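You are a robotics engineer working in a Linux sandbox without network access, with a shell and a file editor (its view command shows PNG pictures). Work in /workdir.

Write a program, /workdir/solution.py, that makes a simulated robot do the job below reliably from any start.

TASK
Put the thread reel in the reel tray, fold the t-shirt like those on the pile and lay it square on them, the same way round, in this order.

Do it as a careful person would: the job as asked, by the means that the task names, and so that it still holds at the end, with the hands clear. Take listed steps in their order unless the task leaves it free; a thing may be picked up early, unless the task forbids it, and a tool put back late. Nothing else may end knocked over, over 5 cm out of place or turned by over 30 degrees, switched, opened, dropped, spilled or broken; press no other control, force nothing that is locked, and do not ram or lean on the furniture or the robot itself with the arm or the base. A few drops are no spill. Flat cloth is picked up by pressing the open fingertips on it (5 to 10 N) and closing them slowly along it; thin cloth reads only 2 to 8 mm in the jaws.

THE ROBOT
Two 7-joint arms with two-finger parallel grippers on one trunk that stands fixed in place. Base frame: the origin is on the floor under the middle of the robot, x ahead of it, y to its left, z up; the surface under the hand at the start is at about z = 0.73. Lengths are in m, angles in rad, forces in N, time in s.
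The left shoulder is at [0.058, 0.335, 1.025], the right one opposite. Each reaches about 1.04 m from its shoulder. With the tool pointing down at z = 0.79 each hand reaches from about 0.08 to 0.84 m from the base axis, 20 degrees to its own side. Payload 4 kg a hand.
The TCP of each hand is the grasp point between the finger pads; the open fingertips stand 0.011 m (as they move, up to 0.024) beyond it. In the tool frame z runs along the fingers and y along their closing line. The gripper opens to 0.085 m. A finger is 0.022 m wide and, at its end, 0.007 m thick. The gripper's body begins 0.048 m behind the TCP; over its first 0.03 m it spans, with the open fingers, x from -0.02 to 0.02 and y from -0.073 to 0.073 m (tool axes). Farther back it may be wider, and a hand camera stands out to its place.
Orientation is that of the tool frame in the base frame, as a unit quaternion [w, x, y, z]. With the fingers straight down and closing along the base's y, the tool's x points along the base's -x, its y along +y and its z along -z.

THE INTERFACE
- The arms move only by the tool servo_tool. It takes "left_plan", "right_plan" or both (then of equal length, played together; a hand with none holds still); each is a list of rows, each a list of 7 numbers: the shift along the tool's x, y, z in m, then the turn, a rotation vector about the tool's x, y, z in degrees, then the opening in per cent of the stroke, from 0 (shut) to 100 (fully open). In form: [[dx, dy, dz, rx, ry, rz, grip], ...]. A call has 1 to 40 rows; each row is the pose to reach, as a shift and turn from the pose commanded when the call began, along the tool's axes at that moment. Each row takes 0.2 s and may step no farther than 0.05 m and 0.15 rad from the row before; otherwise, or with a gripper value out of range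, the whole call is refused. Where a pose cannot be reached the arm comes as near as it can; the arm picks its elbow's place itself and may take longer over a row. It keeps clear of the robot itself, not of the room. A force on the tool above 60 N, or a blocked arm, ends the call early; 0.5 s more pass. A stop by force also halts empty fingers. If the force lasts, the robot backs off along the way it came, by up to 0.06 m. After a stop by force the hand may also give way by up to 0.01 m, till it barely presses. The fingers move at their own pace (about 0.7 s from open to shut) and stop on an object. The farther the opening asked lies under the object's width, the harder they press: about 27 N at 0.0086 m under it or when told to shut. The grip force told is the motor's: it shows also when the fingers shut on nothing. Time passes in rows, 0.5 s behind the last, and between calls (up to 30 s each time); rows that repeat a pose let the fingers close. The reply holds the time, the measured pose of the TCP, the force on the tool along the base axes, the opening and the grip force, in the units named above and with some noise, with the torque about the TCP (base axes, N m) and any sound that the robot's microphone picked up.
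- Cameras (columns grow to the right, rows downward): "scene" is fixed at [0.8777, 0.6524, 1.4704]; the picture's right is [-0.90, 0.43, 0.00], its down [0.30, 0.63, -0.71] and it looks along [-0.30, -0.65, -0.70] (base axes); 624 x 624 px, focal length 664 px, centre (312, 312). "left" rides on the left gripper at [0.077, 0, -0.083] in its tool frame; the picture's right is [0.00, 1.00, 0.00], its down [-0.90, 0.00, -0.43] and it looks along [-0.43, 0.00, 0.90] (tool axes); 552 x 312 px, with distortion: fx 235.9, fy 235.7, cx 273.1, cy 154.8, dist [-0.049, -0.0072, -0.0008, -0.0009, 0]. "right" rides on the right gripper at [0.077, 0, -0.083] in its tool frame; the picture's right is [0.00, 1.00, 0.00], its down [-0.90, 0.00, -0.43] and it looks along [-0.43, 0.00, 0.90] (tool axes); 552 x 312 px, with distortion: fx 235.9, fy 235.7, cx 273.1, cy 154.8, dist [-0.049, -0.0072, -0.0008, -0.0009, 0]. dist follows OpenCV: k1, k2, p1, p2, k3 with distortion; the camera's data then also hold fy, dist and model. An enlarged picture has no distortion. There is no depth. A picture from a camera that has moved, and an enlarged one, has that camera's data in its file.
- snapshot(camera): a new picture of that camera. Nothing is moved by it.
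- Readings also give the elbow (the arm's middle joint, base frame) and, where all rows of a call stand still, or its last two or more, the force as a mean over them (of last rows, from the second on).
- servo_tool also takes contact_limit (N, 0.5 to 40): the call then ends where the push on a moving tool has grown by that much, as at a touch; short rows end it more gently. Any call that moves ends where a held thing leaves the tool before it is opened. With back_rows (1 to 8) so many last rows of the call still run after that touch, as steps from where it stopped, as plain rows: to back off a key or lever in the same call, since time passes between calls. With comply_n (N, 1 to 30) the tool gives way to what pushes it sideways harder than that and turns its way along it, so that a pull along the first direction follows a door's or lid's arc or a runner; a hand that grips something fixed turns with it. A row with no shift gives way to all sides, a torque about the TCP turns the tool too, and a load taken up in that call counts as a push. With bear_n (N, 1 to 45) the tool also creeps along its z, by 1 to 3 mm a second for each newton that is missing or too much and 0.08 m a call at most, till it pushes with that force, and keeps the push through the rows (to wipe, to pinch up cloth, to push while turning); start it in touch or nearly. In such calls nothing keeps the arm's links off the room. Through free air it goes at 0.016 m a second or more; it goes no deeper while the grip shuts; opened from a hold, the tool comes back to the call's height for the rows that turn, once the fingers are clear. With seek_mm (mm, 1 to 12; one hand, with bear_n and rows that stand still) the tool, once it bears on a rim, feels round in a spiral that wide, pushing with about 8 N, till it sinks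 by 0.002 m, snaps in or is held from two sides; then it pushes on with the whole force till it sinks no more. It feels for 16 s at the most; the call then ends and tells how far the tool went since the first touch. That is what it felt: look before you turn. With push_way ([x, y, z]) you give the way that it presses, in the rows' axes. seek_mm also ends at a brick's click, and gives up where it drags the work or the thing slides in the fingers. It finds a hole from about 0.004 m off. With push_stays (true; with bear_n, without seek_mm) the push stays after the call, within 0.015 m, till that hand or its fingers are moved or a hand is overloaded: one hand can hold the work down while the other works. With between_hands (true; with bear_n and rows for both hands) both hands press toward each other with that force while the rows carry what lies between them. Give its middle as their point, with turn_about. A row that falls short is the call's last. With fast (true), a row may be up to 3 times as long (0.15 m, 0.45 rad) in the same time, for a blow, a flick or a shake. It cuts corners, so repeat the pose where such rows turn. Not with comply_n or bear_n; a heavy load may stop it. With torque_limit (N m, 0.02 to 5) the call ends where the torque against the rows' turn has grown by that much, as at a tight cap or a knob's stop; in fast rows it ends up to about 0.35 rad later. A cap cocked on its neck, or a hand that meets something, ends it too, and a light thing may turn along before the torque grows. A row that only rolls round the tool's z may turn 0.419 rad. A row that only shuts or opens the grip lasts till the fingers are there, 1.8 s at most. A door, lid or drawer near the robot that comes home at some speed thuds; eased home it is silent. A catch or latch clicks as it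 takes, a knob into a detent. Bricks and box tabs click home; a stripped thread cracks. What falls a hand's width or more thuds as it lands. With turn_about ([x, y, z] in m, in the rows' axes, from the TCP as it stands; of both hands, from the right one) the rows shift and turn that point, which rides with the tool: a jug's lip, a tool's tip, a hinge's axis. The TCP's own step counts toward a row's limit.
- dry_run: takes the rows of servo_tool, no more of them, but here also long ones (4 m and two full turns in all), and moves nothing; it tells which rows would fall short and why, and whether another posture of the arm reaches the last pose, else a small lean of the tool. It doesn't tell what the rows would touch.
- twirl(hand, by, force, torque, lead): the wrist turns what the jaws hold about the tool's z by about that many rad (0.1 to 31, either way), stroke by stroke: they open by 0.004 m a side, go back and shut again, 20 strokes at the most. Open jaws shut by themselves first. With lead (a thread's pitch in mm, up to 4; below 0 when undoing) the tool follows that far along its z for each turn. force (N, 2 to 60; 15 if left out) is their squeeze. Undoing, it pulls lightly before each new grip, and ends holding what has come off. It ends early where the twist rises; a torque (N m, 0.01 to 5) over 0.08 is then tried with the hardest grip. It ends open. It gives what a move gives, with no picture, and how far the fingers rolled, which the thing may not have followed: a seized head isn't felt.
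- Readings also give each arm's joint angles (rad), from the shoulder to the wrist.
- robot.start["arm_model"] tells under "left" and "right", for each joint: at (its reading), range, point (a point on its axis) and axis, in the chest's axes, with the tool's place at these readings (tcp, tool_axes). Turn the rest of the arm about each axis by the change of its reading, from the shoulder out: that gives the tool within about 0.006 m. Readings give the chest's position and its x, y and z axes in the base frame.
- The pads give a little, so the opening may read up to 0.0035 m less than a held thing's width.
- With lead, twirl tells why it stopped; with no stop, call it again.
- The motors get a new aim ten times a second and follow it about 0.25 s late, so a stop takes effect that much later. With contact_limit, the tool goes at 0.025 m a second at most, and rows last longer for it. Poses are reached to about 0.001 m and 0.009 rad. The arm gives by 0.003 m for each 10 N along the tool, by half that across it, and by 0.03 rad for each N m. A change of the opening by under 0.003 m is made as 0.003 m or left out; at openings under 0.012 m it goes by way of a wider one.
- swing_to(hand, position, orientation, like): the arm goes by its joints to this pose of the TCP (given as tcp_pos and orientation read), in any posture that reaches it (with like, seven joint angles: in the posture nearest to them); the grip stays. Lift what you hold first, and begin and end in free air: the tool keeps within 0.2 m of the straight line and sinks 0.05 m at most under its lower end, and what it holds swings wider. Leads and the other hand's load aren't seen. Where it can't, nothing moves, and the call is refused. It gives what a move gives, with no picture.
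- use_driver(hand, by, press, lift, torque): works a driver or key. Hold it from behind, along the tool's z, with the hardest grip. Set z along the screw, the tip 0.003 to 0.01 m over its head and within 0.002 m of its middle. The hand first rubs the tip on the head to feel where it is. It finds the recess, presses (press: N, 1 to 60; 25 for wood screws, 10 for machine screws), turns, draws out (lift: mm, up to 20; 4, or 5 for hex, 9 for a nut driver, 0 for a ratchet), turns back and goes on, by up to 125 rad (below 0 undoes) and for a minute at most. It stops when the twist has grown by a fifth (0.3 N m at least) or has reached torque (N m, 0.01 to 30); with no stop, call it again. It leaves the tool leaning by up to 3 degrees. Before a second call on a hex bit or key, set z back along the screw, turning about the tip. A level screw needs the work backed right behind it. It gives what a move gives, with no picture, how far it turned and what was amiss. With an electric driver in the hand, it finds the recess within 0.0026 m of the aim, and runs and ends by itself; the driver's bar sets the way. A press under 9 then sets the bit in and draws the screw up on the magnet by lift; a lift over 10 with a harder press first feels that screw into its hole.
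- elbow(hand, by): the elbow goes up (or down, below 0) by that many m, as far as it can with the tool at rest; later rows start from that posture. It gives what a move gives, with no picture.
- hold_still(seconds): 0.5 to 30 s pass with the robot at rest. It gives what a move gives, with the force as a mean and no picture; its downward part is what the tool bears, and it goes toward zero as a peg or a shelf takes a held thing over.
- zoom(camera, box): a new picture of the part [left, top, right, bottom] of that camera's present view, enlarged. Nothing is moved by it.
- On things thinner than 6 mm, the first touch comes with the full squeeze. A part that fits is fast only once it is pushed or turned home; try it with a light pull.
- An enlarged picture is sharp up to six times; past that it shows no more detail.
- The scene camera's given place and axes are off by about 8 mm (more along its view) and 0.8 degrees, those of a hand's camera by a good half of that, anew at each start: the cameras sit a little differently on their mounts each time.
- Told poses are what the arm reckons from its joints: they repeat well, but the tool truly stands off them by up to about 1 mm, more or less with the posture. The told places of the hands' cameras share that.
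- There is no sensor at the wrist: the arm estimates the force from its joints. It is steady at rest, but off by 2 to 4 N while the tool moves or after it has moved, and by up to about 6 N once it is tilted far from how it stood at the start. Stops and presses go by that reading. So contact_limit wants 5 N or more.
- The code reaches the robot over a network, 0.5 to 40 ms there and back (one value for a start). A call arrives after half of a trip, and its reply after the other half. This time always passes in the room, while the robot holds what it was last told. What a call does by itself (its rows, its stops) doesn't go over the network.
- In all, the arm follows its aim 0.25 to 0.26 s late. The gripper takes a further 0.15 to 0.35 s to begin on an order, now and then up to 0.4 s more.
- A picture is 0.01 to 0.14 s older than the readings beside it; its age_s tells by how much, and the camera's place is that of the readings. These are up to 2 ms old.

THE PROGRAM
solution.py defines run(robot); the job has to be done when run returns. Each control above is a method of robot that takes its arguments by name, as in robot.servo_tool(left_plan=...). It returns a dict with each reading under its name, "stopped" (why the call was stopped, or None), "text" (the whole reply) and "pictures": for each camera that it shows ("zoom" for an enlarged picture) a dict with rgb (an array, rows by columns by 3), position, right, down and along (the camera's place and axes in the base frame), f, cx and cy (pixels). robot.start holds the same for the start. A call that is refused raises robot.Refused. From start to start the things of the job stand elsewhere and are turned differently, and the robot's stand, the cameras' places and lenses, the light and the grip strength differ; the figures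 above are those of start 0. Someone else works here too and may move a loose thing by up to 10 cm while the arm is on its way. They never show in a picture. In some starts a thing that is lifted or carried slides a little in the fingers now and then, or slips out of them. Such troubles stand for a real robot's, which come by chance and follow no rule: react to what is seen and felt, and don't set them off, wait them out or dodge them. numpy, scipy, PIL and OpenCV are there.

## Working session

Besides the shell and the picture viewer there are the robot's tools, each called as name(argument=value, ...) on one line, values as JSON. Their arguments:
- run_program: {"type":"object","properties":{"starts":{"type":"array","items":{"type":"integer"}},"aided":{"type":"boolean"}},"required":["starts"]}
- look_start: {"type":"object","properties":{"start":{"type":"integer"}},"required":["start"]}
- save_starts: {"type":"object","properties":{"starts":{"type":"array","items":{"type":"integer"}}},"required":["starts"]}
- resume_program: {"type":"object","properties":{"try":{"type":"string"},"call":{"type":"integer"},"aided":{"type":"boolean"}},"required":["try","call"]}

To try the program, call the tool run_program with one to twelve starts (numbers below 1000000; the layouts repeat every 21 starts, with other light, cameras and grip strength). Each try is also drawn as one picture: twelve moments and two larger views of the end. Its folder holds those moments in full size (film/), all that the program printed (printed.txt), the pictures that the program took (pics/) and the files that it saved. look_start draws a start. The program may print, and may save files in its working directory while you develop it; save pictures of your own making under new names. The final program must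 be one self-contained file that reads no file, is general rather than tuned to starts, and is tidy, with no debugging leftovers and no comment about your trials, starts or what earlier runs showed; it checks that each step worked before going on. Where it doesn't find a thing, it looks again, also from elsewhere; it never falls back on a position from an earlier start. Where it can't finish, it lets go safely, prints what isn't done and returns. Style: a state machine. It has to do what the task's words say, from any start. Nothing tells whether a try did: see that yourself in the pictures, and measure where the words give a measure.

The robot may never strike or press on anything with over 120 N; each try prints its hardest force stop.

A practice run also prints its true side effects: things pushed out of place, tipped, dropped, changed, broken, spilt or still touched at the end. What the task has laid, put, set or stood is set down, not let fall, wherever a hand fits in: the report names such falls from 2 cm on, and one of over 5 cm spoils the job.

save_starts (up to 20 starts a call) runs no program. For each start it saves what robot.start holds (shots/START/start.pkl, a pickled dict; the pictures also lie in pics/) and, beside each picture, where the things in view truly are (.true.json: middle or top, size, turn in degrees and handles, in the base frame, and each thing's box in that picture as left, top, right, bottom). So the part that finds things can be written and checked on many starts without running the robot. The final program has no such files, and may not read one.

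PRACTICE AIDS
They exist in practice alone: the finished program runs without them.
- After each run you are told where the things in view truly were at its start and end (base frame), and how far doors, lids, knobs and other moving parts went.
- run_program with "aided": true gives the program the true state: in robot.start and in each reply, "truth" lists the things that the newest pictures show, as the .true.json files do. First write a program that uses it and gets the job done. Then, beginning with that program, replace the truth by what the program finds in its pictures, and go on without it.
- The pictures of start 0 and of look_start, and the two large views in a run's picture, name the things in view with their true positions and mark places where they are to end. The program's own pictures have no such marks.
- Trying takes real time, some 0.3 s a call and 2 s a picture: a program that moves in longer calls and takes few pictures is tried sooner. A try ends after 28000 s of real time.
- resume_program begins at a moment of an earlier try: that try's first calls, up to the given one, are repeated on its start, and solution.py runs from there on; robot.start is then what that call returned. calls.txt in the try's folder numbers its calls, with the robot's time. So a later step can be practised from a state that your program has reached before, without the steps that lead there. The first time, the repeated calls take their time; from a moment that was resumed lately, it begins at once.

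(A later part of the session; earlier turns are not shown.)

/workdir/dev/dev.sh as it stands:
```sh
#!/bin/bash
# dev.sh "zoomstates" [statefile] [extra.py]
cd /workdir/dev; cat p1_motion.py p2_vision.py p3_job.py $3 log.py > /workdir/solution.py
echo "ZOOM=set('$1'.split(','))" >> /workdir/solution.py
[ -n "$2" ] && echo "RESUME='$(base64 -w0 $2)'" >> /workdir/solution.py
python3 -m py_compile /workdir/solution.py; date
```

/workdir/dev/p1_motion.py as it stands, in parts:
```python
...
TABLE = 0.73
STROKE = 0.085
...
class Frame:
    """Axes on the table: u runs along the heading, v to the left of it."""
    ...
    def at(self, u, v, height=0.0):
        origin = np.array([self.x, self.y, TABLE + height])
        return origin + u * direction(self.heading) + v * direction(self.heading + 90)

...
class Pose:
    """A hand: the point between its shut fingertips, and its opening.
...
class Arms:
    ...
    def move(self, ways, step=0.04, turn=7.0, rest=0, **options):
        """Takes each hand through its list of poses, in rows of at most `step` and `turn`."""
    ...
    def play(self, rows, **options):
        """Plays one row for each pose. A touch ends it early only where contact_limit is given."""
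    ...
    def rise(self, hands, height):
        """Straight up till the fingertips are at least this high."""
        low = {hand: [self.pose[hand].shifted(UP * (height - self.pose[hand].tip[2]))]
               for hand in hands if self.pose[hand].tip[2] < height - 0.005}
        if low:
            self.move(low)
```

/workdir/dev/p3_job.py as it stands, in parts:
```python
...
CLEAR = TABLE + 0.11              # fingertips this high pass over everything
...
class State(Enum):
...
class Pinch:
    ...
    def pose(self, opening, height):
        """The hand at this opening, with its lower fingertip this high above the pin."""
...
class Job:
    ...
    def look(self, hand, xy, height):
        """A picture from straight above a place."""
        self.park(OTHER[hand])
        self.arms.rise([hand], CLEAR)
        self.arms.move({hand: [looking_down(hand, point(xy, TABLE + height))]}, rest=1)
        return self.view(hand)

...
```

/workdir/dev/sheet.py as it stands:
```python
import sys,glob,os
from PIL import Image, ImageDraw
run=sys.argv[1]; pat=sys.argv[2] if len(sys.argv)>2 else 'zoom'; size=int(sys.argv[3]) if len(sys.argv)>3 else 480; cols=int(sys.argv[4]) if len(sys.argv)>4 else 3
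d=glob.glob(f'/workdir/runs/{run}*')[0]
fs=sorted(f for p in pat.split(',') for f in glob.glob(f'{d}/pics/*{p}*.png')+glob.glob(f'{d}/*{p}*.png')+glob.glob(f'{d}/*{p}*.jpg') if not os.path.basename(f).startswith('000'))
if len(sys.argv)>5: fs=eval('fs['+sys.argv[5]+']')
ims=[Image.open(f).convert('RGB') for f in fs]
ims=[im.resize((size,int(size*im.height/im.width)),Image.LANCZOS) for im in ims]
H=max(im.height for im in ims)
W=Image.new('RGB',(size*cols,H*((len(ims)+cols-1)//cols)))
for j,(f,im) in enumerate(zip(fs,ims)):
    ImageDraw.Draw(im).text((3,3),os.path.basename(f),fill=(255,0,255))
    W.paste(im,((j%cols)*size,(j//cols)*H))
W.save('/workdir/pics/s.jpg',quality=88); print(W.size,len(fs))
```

run_program(starts=[2], aided=true)

```text
start 2: the program crashed; ended at 0 s after 0 calls; force stops 0; side effects: none; picture: runs/007_start2/film.png
truly, at the start (base frame, m): thread reel middle [0.719, 0.209, 0.751], turned -9.0 degrees; reel tray top [0.732, -0.276, 0.734], turned -101.0 degrees; yellow t-shirt middle [0.567, 0.022, 0.732], its own corners (two of the hem, then the upper outer ends) [[0.39, -0.119, 0.732], [0.38, 0.15, 0.735], [0.647, 0.234, 0.733], [0.662, -0.184, 0.733]], the middle of its top edge [0.727, 0.028, 0.732], 100% lying open; folded yellow t-shirt middle [0.495, -0.325, 0.76], turned -85.0 degrees; folded yellow t-shirt middle [0.495, -0.331, 0.74], turned -88.0 degrees; reel tray middle [0.732, -0.276, 0.741], turned -101.0 degrees
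truly, at the end (base frame, m): thread reel middle [0.719, 0.209, 0.751], turned -9.0 degrees; reel tray top [0.732, -0.276, 0.734], turned -101.0 degrees; yellow t-shirt middle [0.567, 0.022, 0.732], its own corners (two of the hem, then the upper outer ends) [[0.39, -0.119, 0.732], [0.38, 0.15, 0.735], [0.647, 0.234, 0.733], [0.662, -0.184, 0.733]], the middle of its top edge [0.727, 0.028, 0.732], 100% lying open; folded yellow t-shirt middle [0.495, -0.325, 0.76], turned -85.0 degrees; folded yellow t-shirt middle [0.495, -0.331, 0.74], turned -88.0 degrees; reel tray middle [0.732, -0.276, 0.741], turned -101.0 degrees
== survey after call 0
Traceback (most recent call last):
  File "solution.py", line 906, in run
    if not RESUME: return j.run()
                          ~~~~~^^
  File "solution.py", line 835, in run
    state = getattr(self, state.name.lower())()
  File "solution.py", line 888, in g
    try: r=f(j)
           ~^^^
  File "solution.py", line 587, in survey
    views = [self.view(hand, None if again else self.robot.start) for hand in HANDS]
             ~~~~~~~~~^^^^^^^^^^^^^^^^^^^^^^^^^^^^^^^^^^^^^^^^^^^
  File "solution.py", line 549, in view
    return View(picture, hand, (*self.arms.measured(hand), self.arms.opening(hand)), self.mount[hand])
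  File "solution.py", line 242, in __init__
    self.distortion = np.array(picture.get("dist") or [0.0] * 5, float)
                               ^^^^^^^^^^^^^^^^^^^^^^^^^^^^^^^^
ValueError: The truth value of an array with more than one element is ambiguous. Use a.any() or a.all()
```

```bash
cd /workdir/dev; sed -i 's/np.array(picture.get("dist") or \[0.0\] \* 5, float)/np.array(picture["dist"], float)/' p2_vision.py; ./dev.sh fold_side,fold_hem,lay_packet,place_reel
```

```text
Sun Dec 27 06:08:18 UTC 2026
```

run_program(starts=[2], aided=true)

```text
start 2: the program ran to its end; ended at 163 s after 102 calls; force stops 0; side effects: none; picture: runs/008_start2/film.png
truly, at the start (base frame, m): thread reel middle [0.719, 0.209, 0.751], turned -9.0 degrees; reel tray top [0.732, -0.276, 0.734], turned -101.0 degrees; yellow t-shirt middle [0.567, 0.022, 0.732], its own corners (two of the hem, then the upper outer ends) [[0.39, -0.119, 0.732], [0.38, 0.15, 0.735], [0.647, 0.234, 0.733], [0.662, -0.184, 0.733]], the middle of its top edge [0.727, 0.028, 0.732], 100% lying open; folded yellow t-shirt middle [0.495, -0.325, 0.76], turned -85.0 degrees; folded yellow t-shirt middle [0.495, -0.331, 0.74], turned -88.0 degrees; reel tray middle [0.732, -0.276, 0.741], turned -101.0 degrees
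truly, at the end (base frame, m): thread reel middle [0.731, -0.276, 0.755], turned -45.0 degrees; reel tray top [0.732, -0.276, 0.734], turned -101.0 degrees; yellow t-shirt middle [0.466, -0.329, 0.785], its own corners (two of the hem, then the upper outer ends) [[0.546, -0.235, 0.755], [0.556, -0.391, 0.784], [0.458, -0.28, 0.783], [0.473, -0.348, 0.785]], the middle of its top edge [0.556, -0.312, 0.772], 30% lying open; folded yellow t-shirt middle [0.495, -0.325, 0.76], turned -85.0 degrees; folded yellow t-shirt middle [0.495, -0.331, 0.74], turned -88.0 degrees; reel tray middle [0.732, -0.276, 0.741], turned -101.0 degrees
n  | r [0.495 0.012 0.737] e1/0 F5 o8.0 q3,7 -0.6,-0.7
      T own [[0.627, -0.04, 0.736], [0.626, 0.074, 0.736], [0.549, -0.029, 0.741], [0.549, 0.035, 0.737]] neck [0.623, 0.004, 0.732] top 0.764 corners [[0.612, -0.076], [0.622, 0.099], [0.466, 0.086], [0.468, -0.063]] {'lies_open': 0.29}
[89] t=145 n15  | r [0.579 0.014 0.95 ] e1/0 F-0 o7.6 q3,7 -1.0,0.7
      T own [[0.572, -0.04, 0.8], [0.58, 0.065, 0.805], [0.585, -0.026, 0.895], [0.586, 0.04, 0.89]] neck [0.605, 0.008, 0.806] top 0.978 corners [[0.63, 0.018], [0.565, 0.085], [0.52, -0.026], [0.585, -0.056]] {'lies_open': 0.12}
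[91] t=151 n29  | r [ 0.589 -0.321  0.944] e2/0 F1 o7.2 q3,7 -0.4,-1.7
      T own [[0.594, -0.265, 0.791], [0.59, -0.368, 0.792], [0.581, -0.277, 0.888], [0.578, -0.342, 0.883]] neck [0.554, -0.306, 0.801] top 0.971 corners [[0.646, -0.286], [0.582, -0.25], [0.524, -0.322], [0.594, -0.387]] {'lies_open': 0.12}
[93] t=156 n20  | r [ 0.429 -0.33   0.786] e2/1 F2 o7.2 q3,7 0.0,-1.9
      T own [[0.55, -0.237, 0.761], [0.558, -0.389, 0.784], [0.461, -0.282, 0.786], [0.475, -0.347, 0.781]] neck [0.562, -0.314, 0.772] top 0.832 corners [[0.556, -0.398], [0.552, -0.238], [0.424, -0.249], [0.431, -0.399]] {'lies_open': 0.27}
[95] t=157 n1  | r [ 0.429 -0.33   0.786] e2/1 F2 o25.2 q3,7 0.0,-1.9
      T own [[0.55, -0.237, 0.76], [0.558, -0.39, 0.784], [0.461, -0.282, 0.786], [0.475, -0.347, 0.783]] neck [0.562, -0.314, 0.772] top 0.828 corners [[0.553, -0.238], [0.424, -0.248], [0.419, -0.403], [0.556, -0.398]] {'lies_open': 0.28}
[97] t=159 n6  | r [ 0.394 -0.331  0.821] e3/1 F1 o25.2 q3,7 -0.3,-2.0
      T own [[0.546, -0.235, 0.755], [0.556, -0.391, 0.784], [0.458, -0.28, 0.783], [0.473, -0.348, 0.785]] neck [0.556, -0.312, 0.772] top 0.824 corners [[0.554, -0.4], [0.548, -0.236], [0.41, -0.25], [0.401, -0.41]] {'lies_open': 0.3}
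[99] t=159 n1  | r [ 0.394 -0.331  0.842] e2/1 F2 o25.2 q3,7 -0.4,-1.9
      T own [[0.546, -0.235, 0.755], [0.556, -0.391, 0.784], [0.458, -0.28, 0.783], [0.473, -0.348, 0.785]] neck [0.556, -0.312, 0.772] top 0.824 corners [[0.554, -0.4], [0.548, -0.236], [0.41, -0.25], [0.401, -0.41]] {'lies_open': 0.3}
== check_pile after call 100
[101] t=163 n14  | r [ 0.396 -0.325  0.942] e2/0 F2 o85.2 q3,7 -0.8,0.4
[102] snap right
      T own [[0.546, -0.235, 0.755], [0.556, -0.391, 0.784], [0.458, -0.28, 0.783], [0.473, -0.348, 0.785]] neck [0.556, -0.312, 0.772] top 0.824 corners [[0.554, -0.4], [0.548, -0.236], [0.41, -0.25], [0.401, -0.41]] {'lies_open': 0.3}
```

```bash
cd /workdir; grep -v '^      T' runs/008_start2/printed.txt | cut -c1-230; ls runs/008_start2 runs/008_start2/pics | grep -v json | tr '\n' ' '
```

```text
== survey after call 0
[1] t=6 n27  | l [0.556 0.209 1.021] e1/0 F-1 o85.2 q3,7 -0.6,-0.6 | r [ 0.557 -0.21   1.02 ] e0/0 F1 o85.2 q3,7 -0.2,-0.5
[2] snap left
[3] snap right
   shirt (0.385,0.014,2.1) pile (0.488,-0.327,3.7) 0.164x0.152 tray [ 0.731 -0.277] reel [0.721 0.21 ] True
== grasp_reel after call 3
[4] t=8 n6  | l [0.426 0.37  0.98 ] e0/0 F-2 o85.2 q3,7 -0.2,0.3
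[5] t=12 n16  | r [0.732 0.22  0.805] e1/0 F2 o85.2 q3,7 -0.3,-0.3
[6] snap right
[7] t=14 n5  | r [0.73  0.217 0.745] e0/0 F2 o70.4 q3,7 -0.3,-0.3
[8] t=16 n3  | r [0.73  0.217 0.744] e1/0 F2 o31.6 q3,7 -0.3,-0.3
[9] t=17 n3  | r [0.73  0.217 0.804] e1/0 F1 o31.6 q3,7 -0.3,-0.3
   reel [0.719 0.208] True tray [ 0.731 -0.277] right 38.0 None
== place_reel after call 9
[10] t=21 n18  | r [ 0.646 -0.285  0.805] e1/0 F0 o31.6 q3,7 0.3,-0.6
[12] snap right
[13] t=22 n2  | r [ 0.653 -0.283  0.805] e1/0 F0 o31.6 q3,7 0.3,-0.6
[15] snap right
[16] t=24 n5  | r [ 0.577 -0.289  0.885] e0/0 F1 o31.6 q3,7 0.2,-0.6
[17] snap right
[18] t=26 n8  | r [ 0.745 -0.275  0.775] e0/0 F2 o31.6 q3,7 0.1,-0.6
[20] t=28 n10 contact_limit stopped in row 10 (right hand): the force on the tool changed by as much as was asked; the commanded pose now lies on the row's line, as far along as the tool got stopped in row 10 (right hand): the for
[22] t=30 n3  | r [ 0.745 -0.276  0.749] e1/1 F0 o52.0 q3,7 0.2,-0.7
[24] t=31 n3  | r [ 0.745 -0.276  0.84 ] e1/0 F2 o52.0 q3,7 -0.1,-0.6
== check_reel after call 24
[25] t=33 n5  | r [ 0.636 -0.277  0.9  ] e1/0 F1 o85.2 q3,7 -0.4,-0.5
[26] snap right
   reel [ 0.734 -0.277] True tray [ 0.732 -0.277] right 38.0 None
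== check_sides after call 26
[27] t=35 n7  | r [ 0.426 -0.37   0.98 ] e1/0 F0 o85.2 q3,7 -0.6,0.5
[28] t=38 n10  | l [0.461 0.018 1.03 ] e0/0 F-0 o85.2 q3,7 -0.8,-1.3
[29] snap left
   shirt (0.385,0.014,2.3) share 1.0 u 0.0 0.351
     side 1 [133, 133, 133, 133, 176, 201, 212, 186, 106]
     side -1 [112, 132, 133, 132, 176, 202, 213, 186, 106]
== fold_side after call 29
[30] t=41 n11  | l [ 0.407 -0.118  0.738] e0/0 F-0 o32.0 q3,7 -0.6,-1.4 | r [ 0.651 -0.185  0.738] e1/0 F0 o32.0 q3,7 -0.4,-0.4
[32] t=43 n7 bear_n  | l [ 0.407 -0.118  0.73 ] e7/0 F6 o32.4 q3,7 -0.6,-1.4 | r [ 0.651 -0.184  0.73 ] e8/0 F7 o32.4 q3,7 -0.4,-0.4
[34] t=50 n10 bear_n  | l [ 0.407 -0.105  0.732] e2/0 F6 o2.4 q3,7 -0.6,-1.4 | r [ 0.651 -0.171  0.731] e1/1 F5 o2.4 q3,7 -0.4,-0.4
[36] t=55 n20  | l [ 0.403 -0.038  0.74 ] e4/1 F0 o2.0 q3,7 -0.7,-1.4 | r [0.639 0.047 0.74 ] e5/1 F0 o2.4 q3,7 -0.2,-0.8
[38] t=56 n1  | l [ 0.403 -0.038  0.74 ] e0/0 F0 o16.0 q3,7 -0.7,-1.4 | r [0.639 0.047 0.74 ] e0/0 F0 o15.6 q3,7 -0.2,-0.8
[40] t=58 n6  | l [ 0.403 -0.01   0.77 ] e1/0 F0 o16.0 q3,7 -0.8,-1.3 | r [0.638 0.075 0.77 ] e1/0 F0 o15.6 q3,7 -0.2,-0.8
[42] t=59 n2  | l [ 0.402 -0.009  0.84 ] e1/0 F-1 o16.0 q3,7 -1.0,-1.2 | r [0.638 0.075 0.841] e1/0 F0 o15.6 q3,7 -0.2,-0.8
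== check_sides after call 42
[43] t=62 n13  | r [ 0.426 -0.368  0.982] e3/0 F2 o85.2 q3,7 0.0,0.3
[44] t=64 n7  | l [0.462 0.02  1.03 ] e1/0 F1 o84.8 q3,7 -0.9,-1.3
[45] snap left
   shirt (0.385,0.009,2.3) share 1.0 u -0.0 0.35
     side 1 [135, 135, 134, 134, 178, 202, 213, 188, 107]
     side -1 [85, 84, 83, 81, 80, 79, 79, 79, 79]
== fold_side after call 45
[46] t=68 n16  | l [0.634 0.229 0.736] e2/0 F-0 o31.6 q3,7 -0.8,-0.7 | r [0.396 0.144 0.738] e2/0 F2 o31.6 q3,7 -0.4,-1.2
[48] t=70 n7 bear_n  | l [0.634 0.229 0.73 ] e7/0 F6 o31.6 q3,7 -0.8,-0.7 | r [0.396 0.143 0.73 ] e7/0 F3 o31.6 q3,7 -0.3,-1.2
[50] t=78 n10 bear_n  | l [0.635 0.215 0.732] e1/0 F6 o2.4 q3,7 -0.7,-0.7 | r [0.397 0.13  0.731] e1/0 F6 o2.4 q3,7 -0.3,-1.2
[52] t=82 n20  | l [ 0.64  -0.002  0.74 ] e5/0 F-1 o2.4 q3,7 -0.6,-0.9 | r [0.399 0.065 0.741] e3/0 F1 o2.4 q3,7 -0.5,-1.0
[54] t=84 n1  | l [ 0.64  -0.003  0.74 ] e0/0 F-0 o16.4 q3,7 -0.6,-0.9 | r [0.399 0.065 0.741] e0/0 F1 o15.6 q3,7 -0.5,-1.0
[56] t=85 n6  | l [ 0.641 -0.03   0.77 ] e0/0 F-3 o16.4 q3,7 -0.6,-1.0 | r [0.4   0.037 0.771] e0/0 F1 o15.6 q3,7 -0.6,-0.9
[58] t=86 n2  | l [ 0.641 -0.03   0.84 ] e1/0 F-2 o16.4 q3,7 -0.6,-0.9 | r [0.401 0.036 0.84 ] e1/0 F0 o15.6 q3,7 -0.7,-0.9
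== check_sides after call 58
[59] t=89 n11  | r [ 0.427 -0.37   0.98 ] e1/0 F1 o85.2 q3,7 -0.6,0.5
[60] t=91 n8  | l [0.46  0.014 1.03 ] e1/0 F1 o85.2 q3,7 -0.8,-1.3
[61] snap left
   shirt (0.385,0.004,1.3) share 0.79 u -0.002 0.35
     side 1 [98, 96, 94, 91, 88, 85, 83, 80, 78]
     side -1 [80, 80, 80, 79, 79, 80, 82, 83, 82]
== fold_hem after call 61
[62] t=94 n10  | l [0.403 0.157 0.89 ] e1/0 F1 o36.0 q3,7 -0.7,-1.6 | r [ 0.406 -0.149  0.889] e1/0 F1 o36.0 q3,7 -0.7,-1.6
[63] t=96 n6  | l [0.387 0.066 0.746] e1/0 F-0 o36.0 q3,7 -0.3,-2.1 | r [ 0.391 -0.057  0.746] e1/0 F1 o36.0 q3,7 -0.3,-2.0
[65] t=98 n7 bear_n  | l [0.389 0.063 0.733] e14/0 F7 o36.4 q3,7 -0.3,-2.1 | r [ 0.392 -0.056  0.736] e10/0 F0 o36.0 q3,7 -0.3,-2.0
[67] t=106 n10 bear_n  | l [0.404 0.055 0.733] e1/0 F7 o4.4 q3,7 -0.3,-2.1 | r [ 0.405 -0.048  0.733] e4/0 F6 o4.4 q3,7 -0.3,-2.0
[69] t=108 n9  | l [0.295 0.056 0.748] e2/0 F0 o4.0 q3,7 -0.3,-2.1 | r [ 0.298 -0.052  0.748] e2/0 F1 o2.8 q3,7 -0.3,-2.1
[71] t=113 n23  | l [0.59  0.062 0.749] e2/0 F2 o4.0 q3,7 -0.5,-1.5 | r [ 0.593 -0.045  0.749] e1/0 F1 o2.8 q3,7 -0.5,-1.5
[73] t=114 n1  | l [0.59  0.062 0.75 ] e1/0 F2 o18.0 q3,7 -0.5,-1.5 | r [ 0.593 -0.045  0.748] e2/0 F1 o17.6 q3,7 -0.5,-1.5
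[75] t=116 n6  | l [0.616 0.063 0.784] e1/0 F1 o18.0 q3,7 -0.5,-1.5 | r [ 0.618 -0.044  0.782] e2/0 F0 o18.0 q3,7 -0.5,-1.5
[77] t=117 n2  | l [0.615 0.063 0.84 ] e1/0 F2 o18.0 q3,7 -0.5,-1.5 | r [ 0.618 -0.045  0.838] e2/0 F-0 o17.6 q3,7 -0.5,-1.5
== check_packet after call 77
[78] t=121 n11  | l [0.425 0.371 0.979] e2/0 F0 o85.2 q3,7 -0.9,0.6
[79] t=124 n12  | r [ 0.395 -0.326  0.9  ] e1/0 F-0 o84.8 q3,7 -1.2,-0.2
[80] snap right
[81] t=128 n10  | r [0.449 0.008 0.899] e1/0 F1 o84.8 q3,7 -0.7,-1.7
[82] snap right
   packet (0.543,0.013,1.4) 0.160x0.177 pile (0.490,-0.325,3.0) 0.164x0.152
== lay_packet after call 82
[83] t=132 n16  | r [0.478 0.011 0.751] e1/0 F2 o54.0 q3,7 -0.6,-0.8
[85] t=134 n7 bear_n  | r [0.478 0.011 0.744] e8/0 F2 o54.0 q3,7 -0.6,-0.8
[87] t=141 n10 bear_n  | r [0.495 0.012 0.737] e1/0 F5 o8.0 q3,7 -0.6,-0.7
[89] t=145 n15  | r [0.579 0.014 0.95 ] e1/0 F-0 o7.6 q3,7 -1.0,0.7
[91] t=151 n29  | r [ 0.589 -0.321  0.944] e2/0 F1 o7.2 q3,7 -0.4,-1.7
[93] t=156 n20  | r [ 0.429 -0.33   0.786] e2/1 F2 o7.2 q3,7 0.0,-1.9
[95] t=157 n1  | r [ 0.429 -0.33   0.786] e2/1 F2 o25.2 q3,7 0.0,-1.9
[97] t=159 n6  | r [ 0.394 -0.331  0.821] e3/1 F1 o25.2 q3,7 -0.3,-2.0
[99] t=159 n1  | r [ 0.394 -0.331  0.842] e2/1 F2 o25.2 q3,7 -0.4,-1.9
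== check_pile after call 100
[101] t=163 n14  | r [ 0.396 -0.325  0.942] e2/0 F2 o85.2 q3,7 -0.8,0.4
[102] snap right
runs/008_start2: calls.txt film film.png pics printed.txt solution.py state_000_survey.pkl state_003_grasp_reel.pkl state_009_place_reel.pkl state_024_check_reel.pkl state_026_check_sides.pkl state_029_fold_side.pkl state_042_check_sides.pkl state_045_fold_side.pkl state_058_check_sides.pkl state_061_fold_hem.pkl state_077_check_packet.pkl state_082_lay_packet.pkl state_100_check_pile.pkl  runs/008_start2/pics: 000_left.png 000_right.png 000_scene.png 003_left.png 004_right.png 008_right.png 014_zoom.png 015_right.png 017_zoom.png 018_right.png 020_right.png 022_zoom.png 025_zoom.png 027_zoom.png 030_right.png 034_left.png 037_zoom.png 039_zoom.png 042_zoom.png 044_zoom.png 047_zoom.png 049_zoom.png 054_left.png 057_zoom.png 059_zoom.png 062_zoom.png 064_zoom.png 067_zoom.png 069_zoom.png 074_left.png 078_zoom.png 080_zoom.png 083_zoom.png 085_zoom.png 088_zoom.png 090_zoom.png 092_zoom.png 097_right.png 100_right.png 102_zoom.png 104_zoom.png 107_zoom.png 109_zoom.png 112_zoom.png 114_zoom.png 116_zoom.png 118_zoom.png 121_zoom.png 123_right.png 
```

View /workdir/runs/008_start2/film.png

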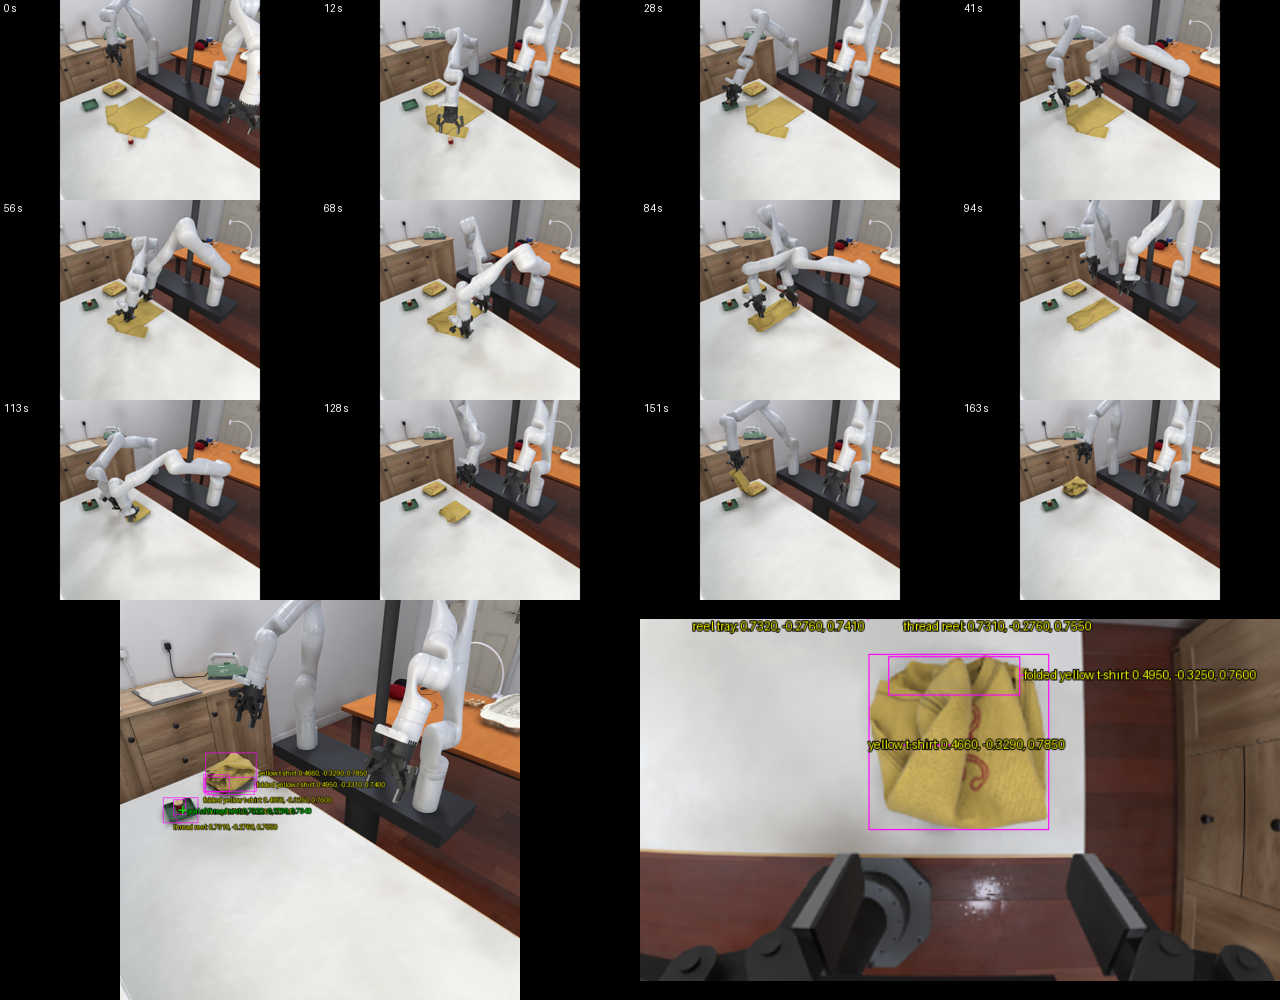

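```bash
cd /workdir; python3 dev/sheet.py 008_start2 zoom 420 4 '-10:'; cp pics/s.jpg pics/s2.jpg; python3 dev/sheet.py 008_start2 left,right 552 3 '-9:'
```

```text
(1680, 1260) 10
(1656, 936) 9
```

View /workdir/pics/s2.jpg

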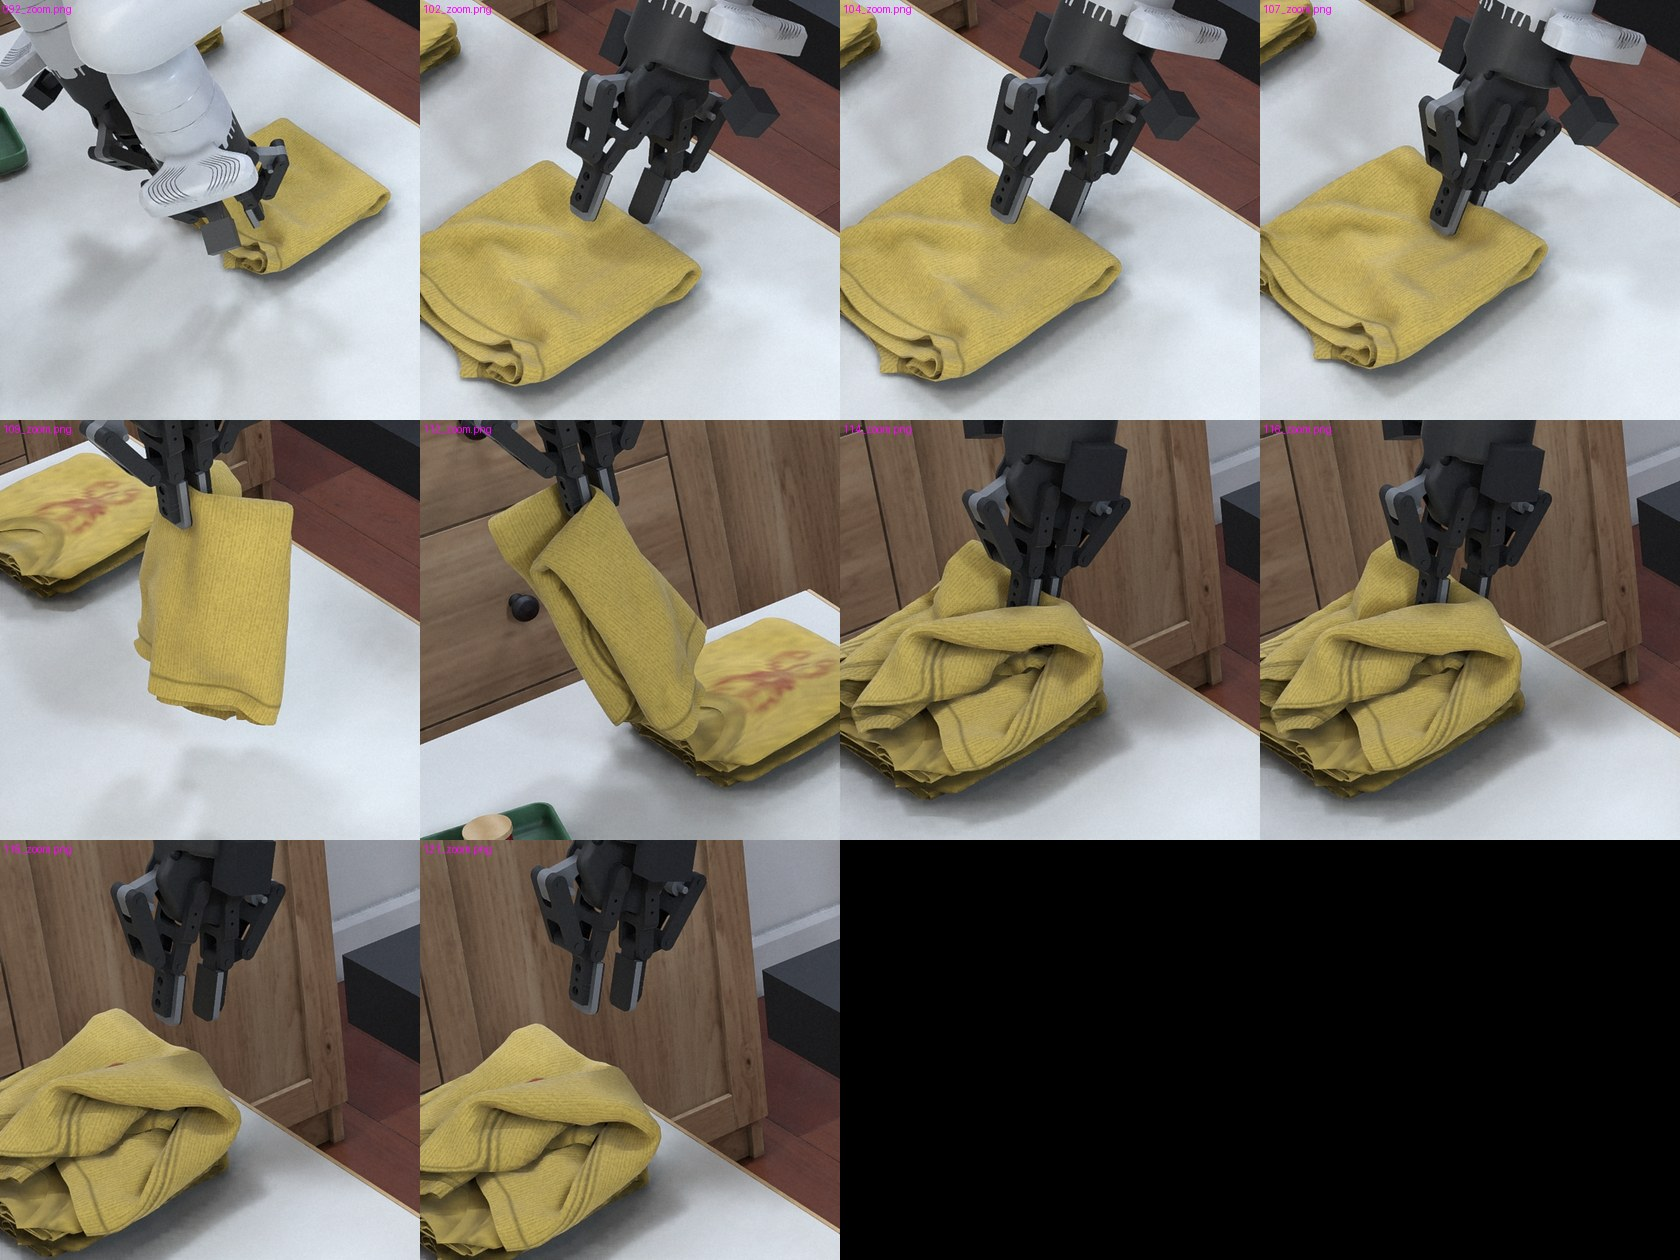

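View /workdir/pics/s.jpg

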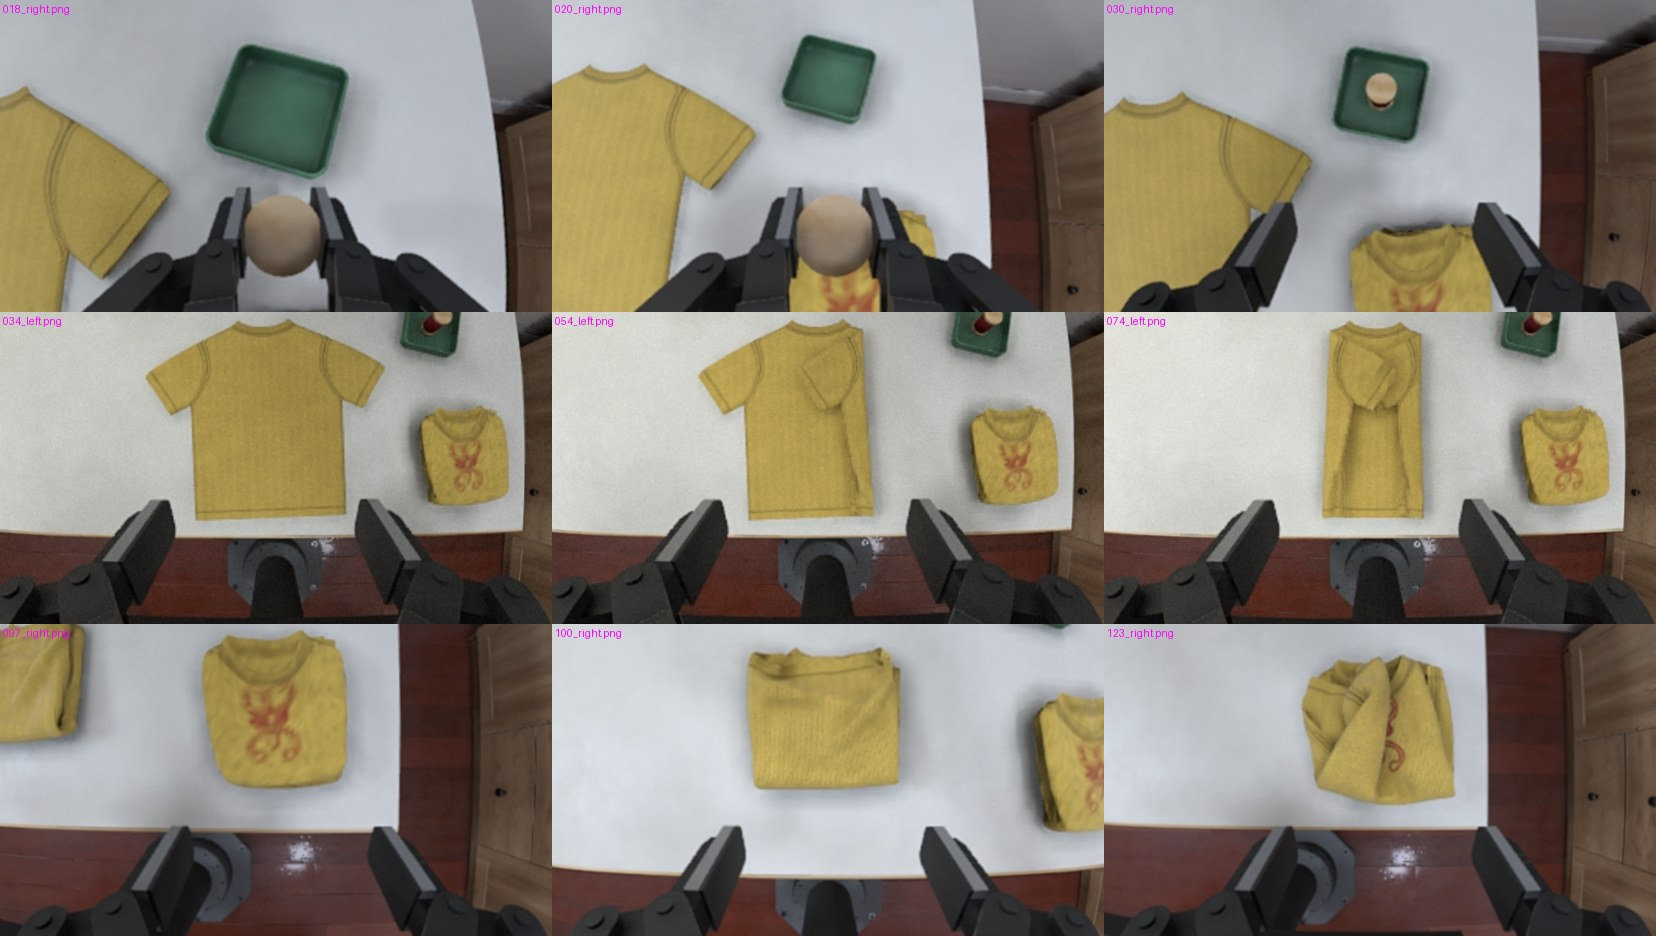

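```bash
cd /workdir; sed -n 78,86p runs/008_start2/calls.txt | cut -c1-150; cat > dev/x1.py <<'E'

def lay_packet(self):
    arms, hand = self.arms, "right"
    box = self.packet; start = box.frame
    inset = 0.03
    def pressing(share, height):
        frame = Frame(start.x - 0.02*share, start.y, start.heading - 180 * share)
        return Pose(frame.at(inset - box.length / 2, 0, height - 0.0123), frame.heading, np.zeros(3), STROKE)
    arms.move({hand: [pressing(0, 0.12), pressing(0, 0.022)]})
    arms.play({hand: [arms.pose[hand]] * 7}, bear_n=4)
    h = arms.pose[hand].tip[2] - TABLE + 0.0123
    arms.play({hand: [pressing(s, h) for s in np.linspace(0, 0.5, 14)[1:]]}, bear_n=4)
    h = arms.pose[hand].tip[2] - TABLE + 0.0123
    arms.play({hand: [pressing(s, h) for s in np.linspace(0.5, 1, 14)[1:]]}, bear_n=4)
    arms.rise([hand], CLEAR)
    self.look("right", box.centre - [0.07, 0], 0.3)
    return State.DONE
Job.lay_packet = lay_packet
E
dev/dev.sh lay_packet /workdir/runs/008_start2/state_082_lay_packet.pkl x1.py
```

```text
78 120.9 s servo_tool
79 124.3 s servo_tool
80 124.3 s snapshot
81 127.5 s servo_tool
82 127.5 s snapshot
83 131.8 s servo_tool
84 131.8 s zoom
85 133.7 s servo_tool
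86 133.8 s zoom
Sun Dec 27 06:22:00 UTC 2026
```

resume_program(try="008_start2", call=82, aided=true)

```text
start 2: the program ran to its end; ended at 147 s after 13 calls; force stops 0; side effects: none; picture: runs/009_start2/film.png
truly, at the start (base frame, m): thread reel middle [0.719, 0.209, 0.751], turned -9.0 degrees; reel tray top [0.732, -0.276, 0.734], turned -101.0 degrees; yellow t-shirt middle [0.567, 0.022, 0.732], its own corners (two of the hem, then the upper outer ends) [[0.39, -0.119, 0.732], [0.38, 0.15, 0.735], [0.647, 0.234, 0.733], [0.662, -0.184, 0.733]], the middle of its top edge [0.727, 0.028, 0.732], 100% lying open; folded yellow t-shirt middle [0.495, -0.325, 0.76], turned -85.0 degrees; folded yellow t-shirt middle [0.495, -0.331, 0.74], turned -88.0 degrees; reel tray middle [0.732, -0.276, 0.741], turned -101.0 degrees
truly, at the end (base frame, m): thread reel middle [0.731, -0.276, 0.755], turned -45.0 degrees; reel tray top [0.732, -0.276, 0.734], turned -101.0 degrees; yellow t-shirt middle [0.533, 0.013, 0.74], its own corners (two of the hem, then the upper outer ends) [[0.437, 0.051, 0.736], [0.456, -0.064, 0.734], [0.517, 0.048, 0.743], [0.528, -0.014, 0.736]], the middle of its top edge [0.447, 0.004, 0.732], 31% lying open; folded yellow t-shirt middle [0.495, -0.325, 0.76], turned -85.0 degrees; folded yellow t-shirt middle [0.495, -0.331, 0.74], turned -88.0 degrees
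== lay_packet after call 0
[1] t=134 n30  | r [0.493 0.011 0.74 ] e1/0 F-0 o84.8 q3,7 -1.2,1.7
      T own [[0.626, -0.038, 0.736], [0.624, 0.074, 0.737], [0.545, -0.028, 0.742], [0.545, 0.036, 0.736]] neck [0.621, 0.004, 0.732] top 0.763 corners [[0.611, -0.075], [0.62, 0.098], [0.462, 0.093], [0.467, -0.07]] {'lies_open': 0.31}
[3] t=136 n7 bear_n  | r [0.493 0.011 0.73 ] e9/0 F1 o85.2 q3,7 -1.2,1.7
      T own [[0.626, -0.038, 0.736], [0.624, 0.074, 0.737], [0.545, -0.028, 0.742], [0.545, 0.036, 0.737]] neck [0.621, 0.004, 0.732] top 0.763 corners [[0.611, -0.075], [0.62, 0.098], [0.462, 0.092], [0.468, -0.066]] {'lies_open': 0.31}
[5] t=139 n13 bear_n  | r [0.532 0.063 0.726] e4/0 F4 o85.2 q3,7 -1.0,0.4
      T own [[0.491, -0.073, 0.736], [0.607, -0.058, 0.735], [0.495, 0.008, 0.743], [0.558, 0.016, 0.736]] neck [0.537, -0.064, 0.732] top 0.761 corners [[0.632, -0.05], [0.603, 0.103], [0.451, 0.084], [0.457, -0.063]] {'lies_open': 0.3}
[7] t=142 n13 bear_n  | r [0.574 0.014 0.725] e1/0 F4 o85.2 q3,7 -0.6,-0.9
      T own [[0.437, 0.051, 0.736], [0.457, -0.064, 0.734], [0.517, 0.049, 0.743], [0.528, -0.013, 0.736]] neck [0.448, 0.004, 0.732] top 0.761 corners [[0.615, -0.055], [0.591, 0.096], [0.431, 0.067], [0.464, -0.091]] {'lies_open': 0.31}
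[9] t=144 n3  | r [0.573 0.014 0.838] e2/0 F2 o84.8 q3,7 -0.7,-0.9
      T own [[0.437, 0.051, 0.736], [0.456, -0.064, 0.734], [0.517, 0.048, 0.743], [0.528, -0.014, 0.736]] neck [0.447, 0.004, 0.732] top 0.762 corners [[0.616, -0.058], [0.591, 0.1], [0.431, 0.067], [0.463, -0.091]] {'lies_open': 0.31}
[11] t=147 n5  | r [0.45  0.013 0.9  ] e0/0 F0 o84.8 q3,7 -0.4,-1.6
      T own [[0.437, 0.051, 0.736], [0.456, -0.064, 0.734], [0.517, 0.048, 0.743], [0.528, -0.014, 0.736]] neck [0.447, 0.004, 0.732] top 0.762 corners [[0.616, -0.058], [0.591, 0.1], [0.431, 0.067], [0.463, -0.091]] {'lies_open': 0.31}
[13] snap right
```

```bash
cd /workdir; python3 dev/sheet.py 009_start2 zoom,right 520 3
```

```text
(1560, 1560) 8
```

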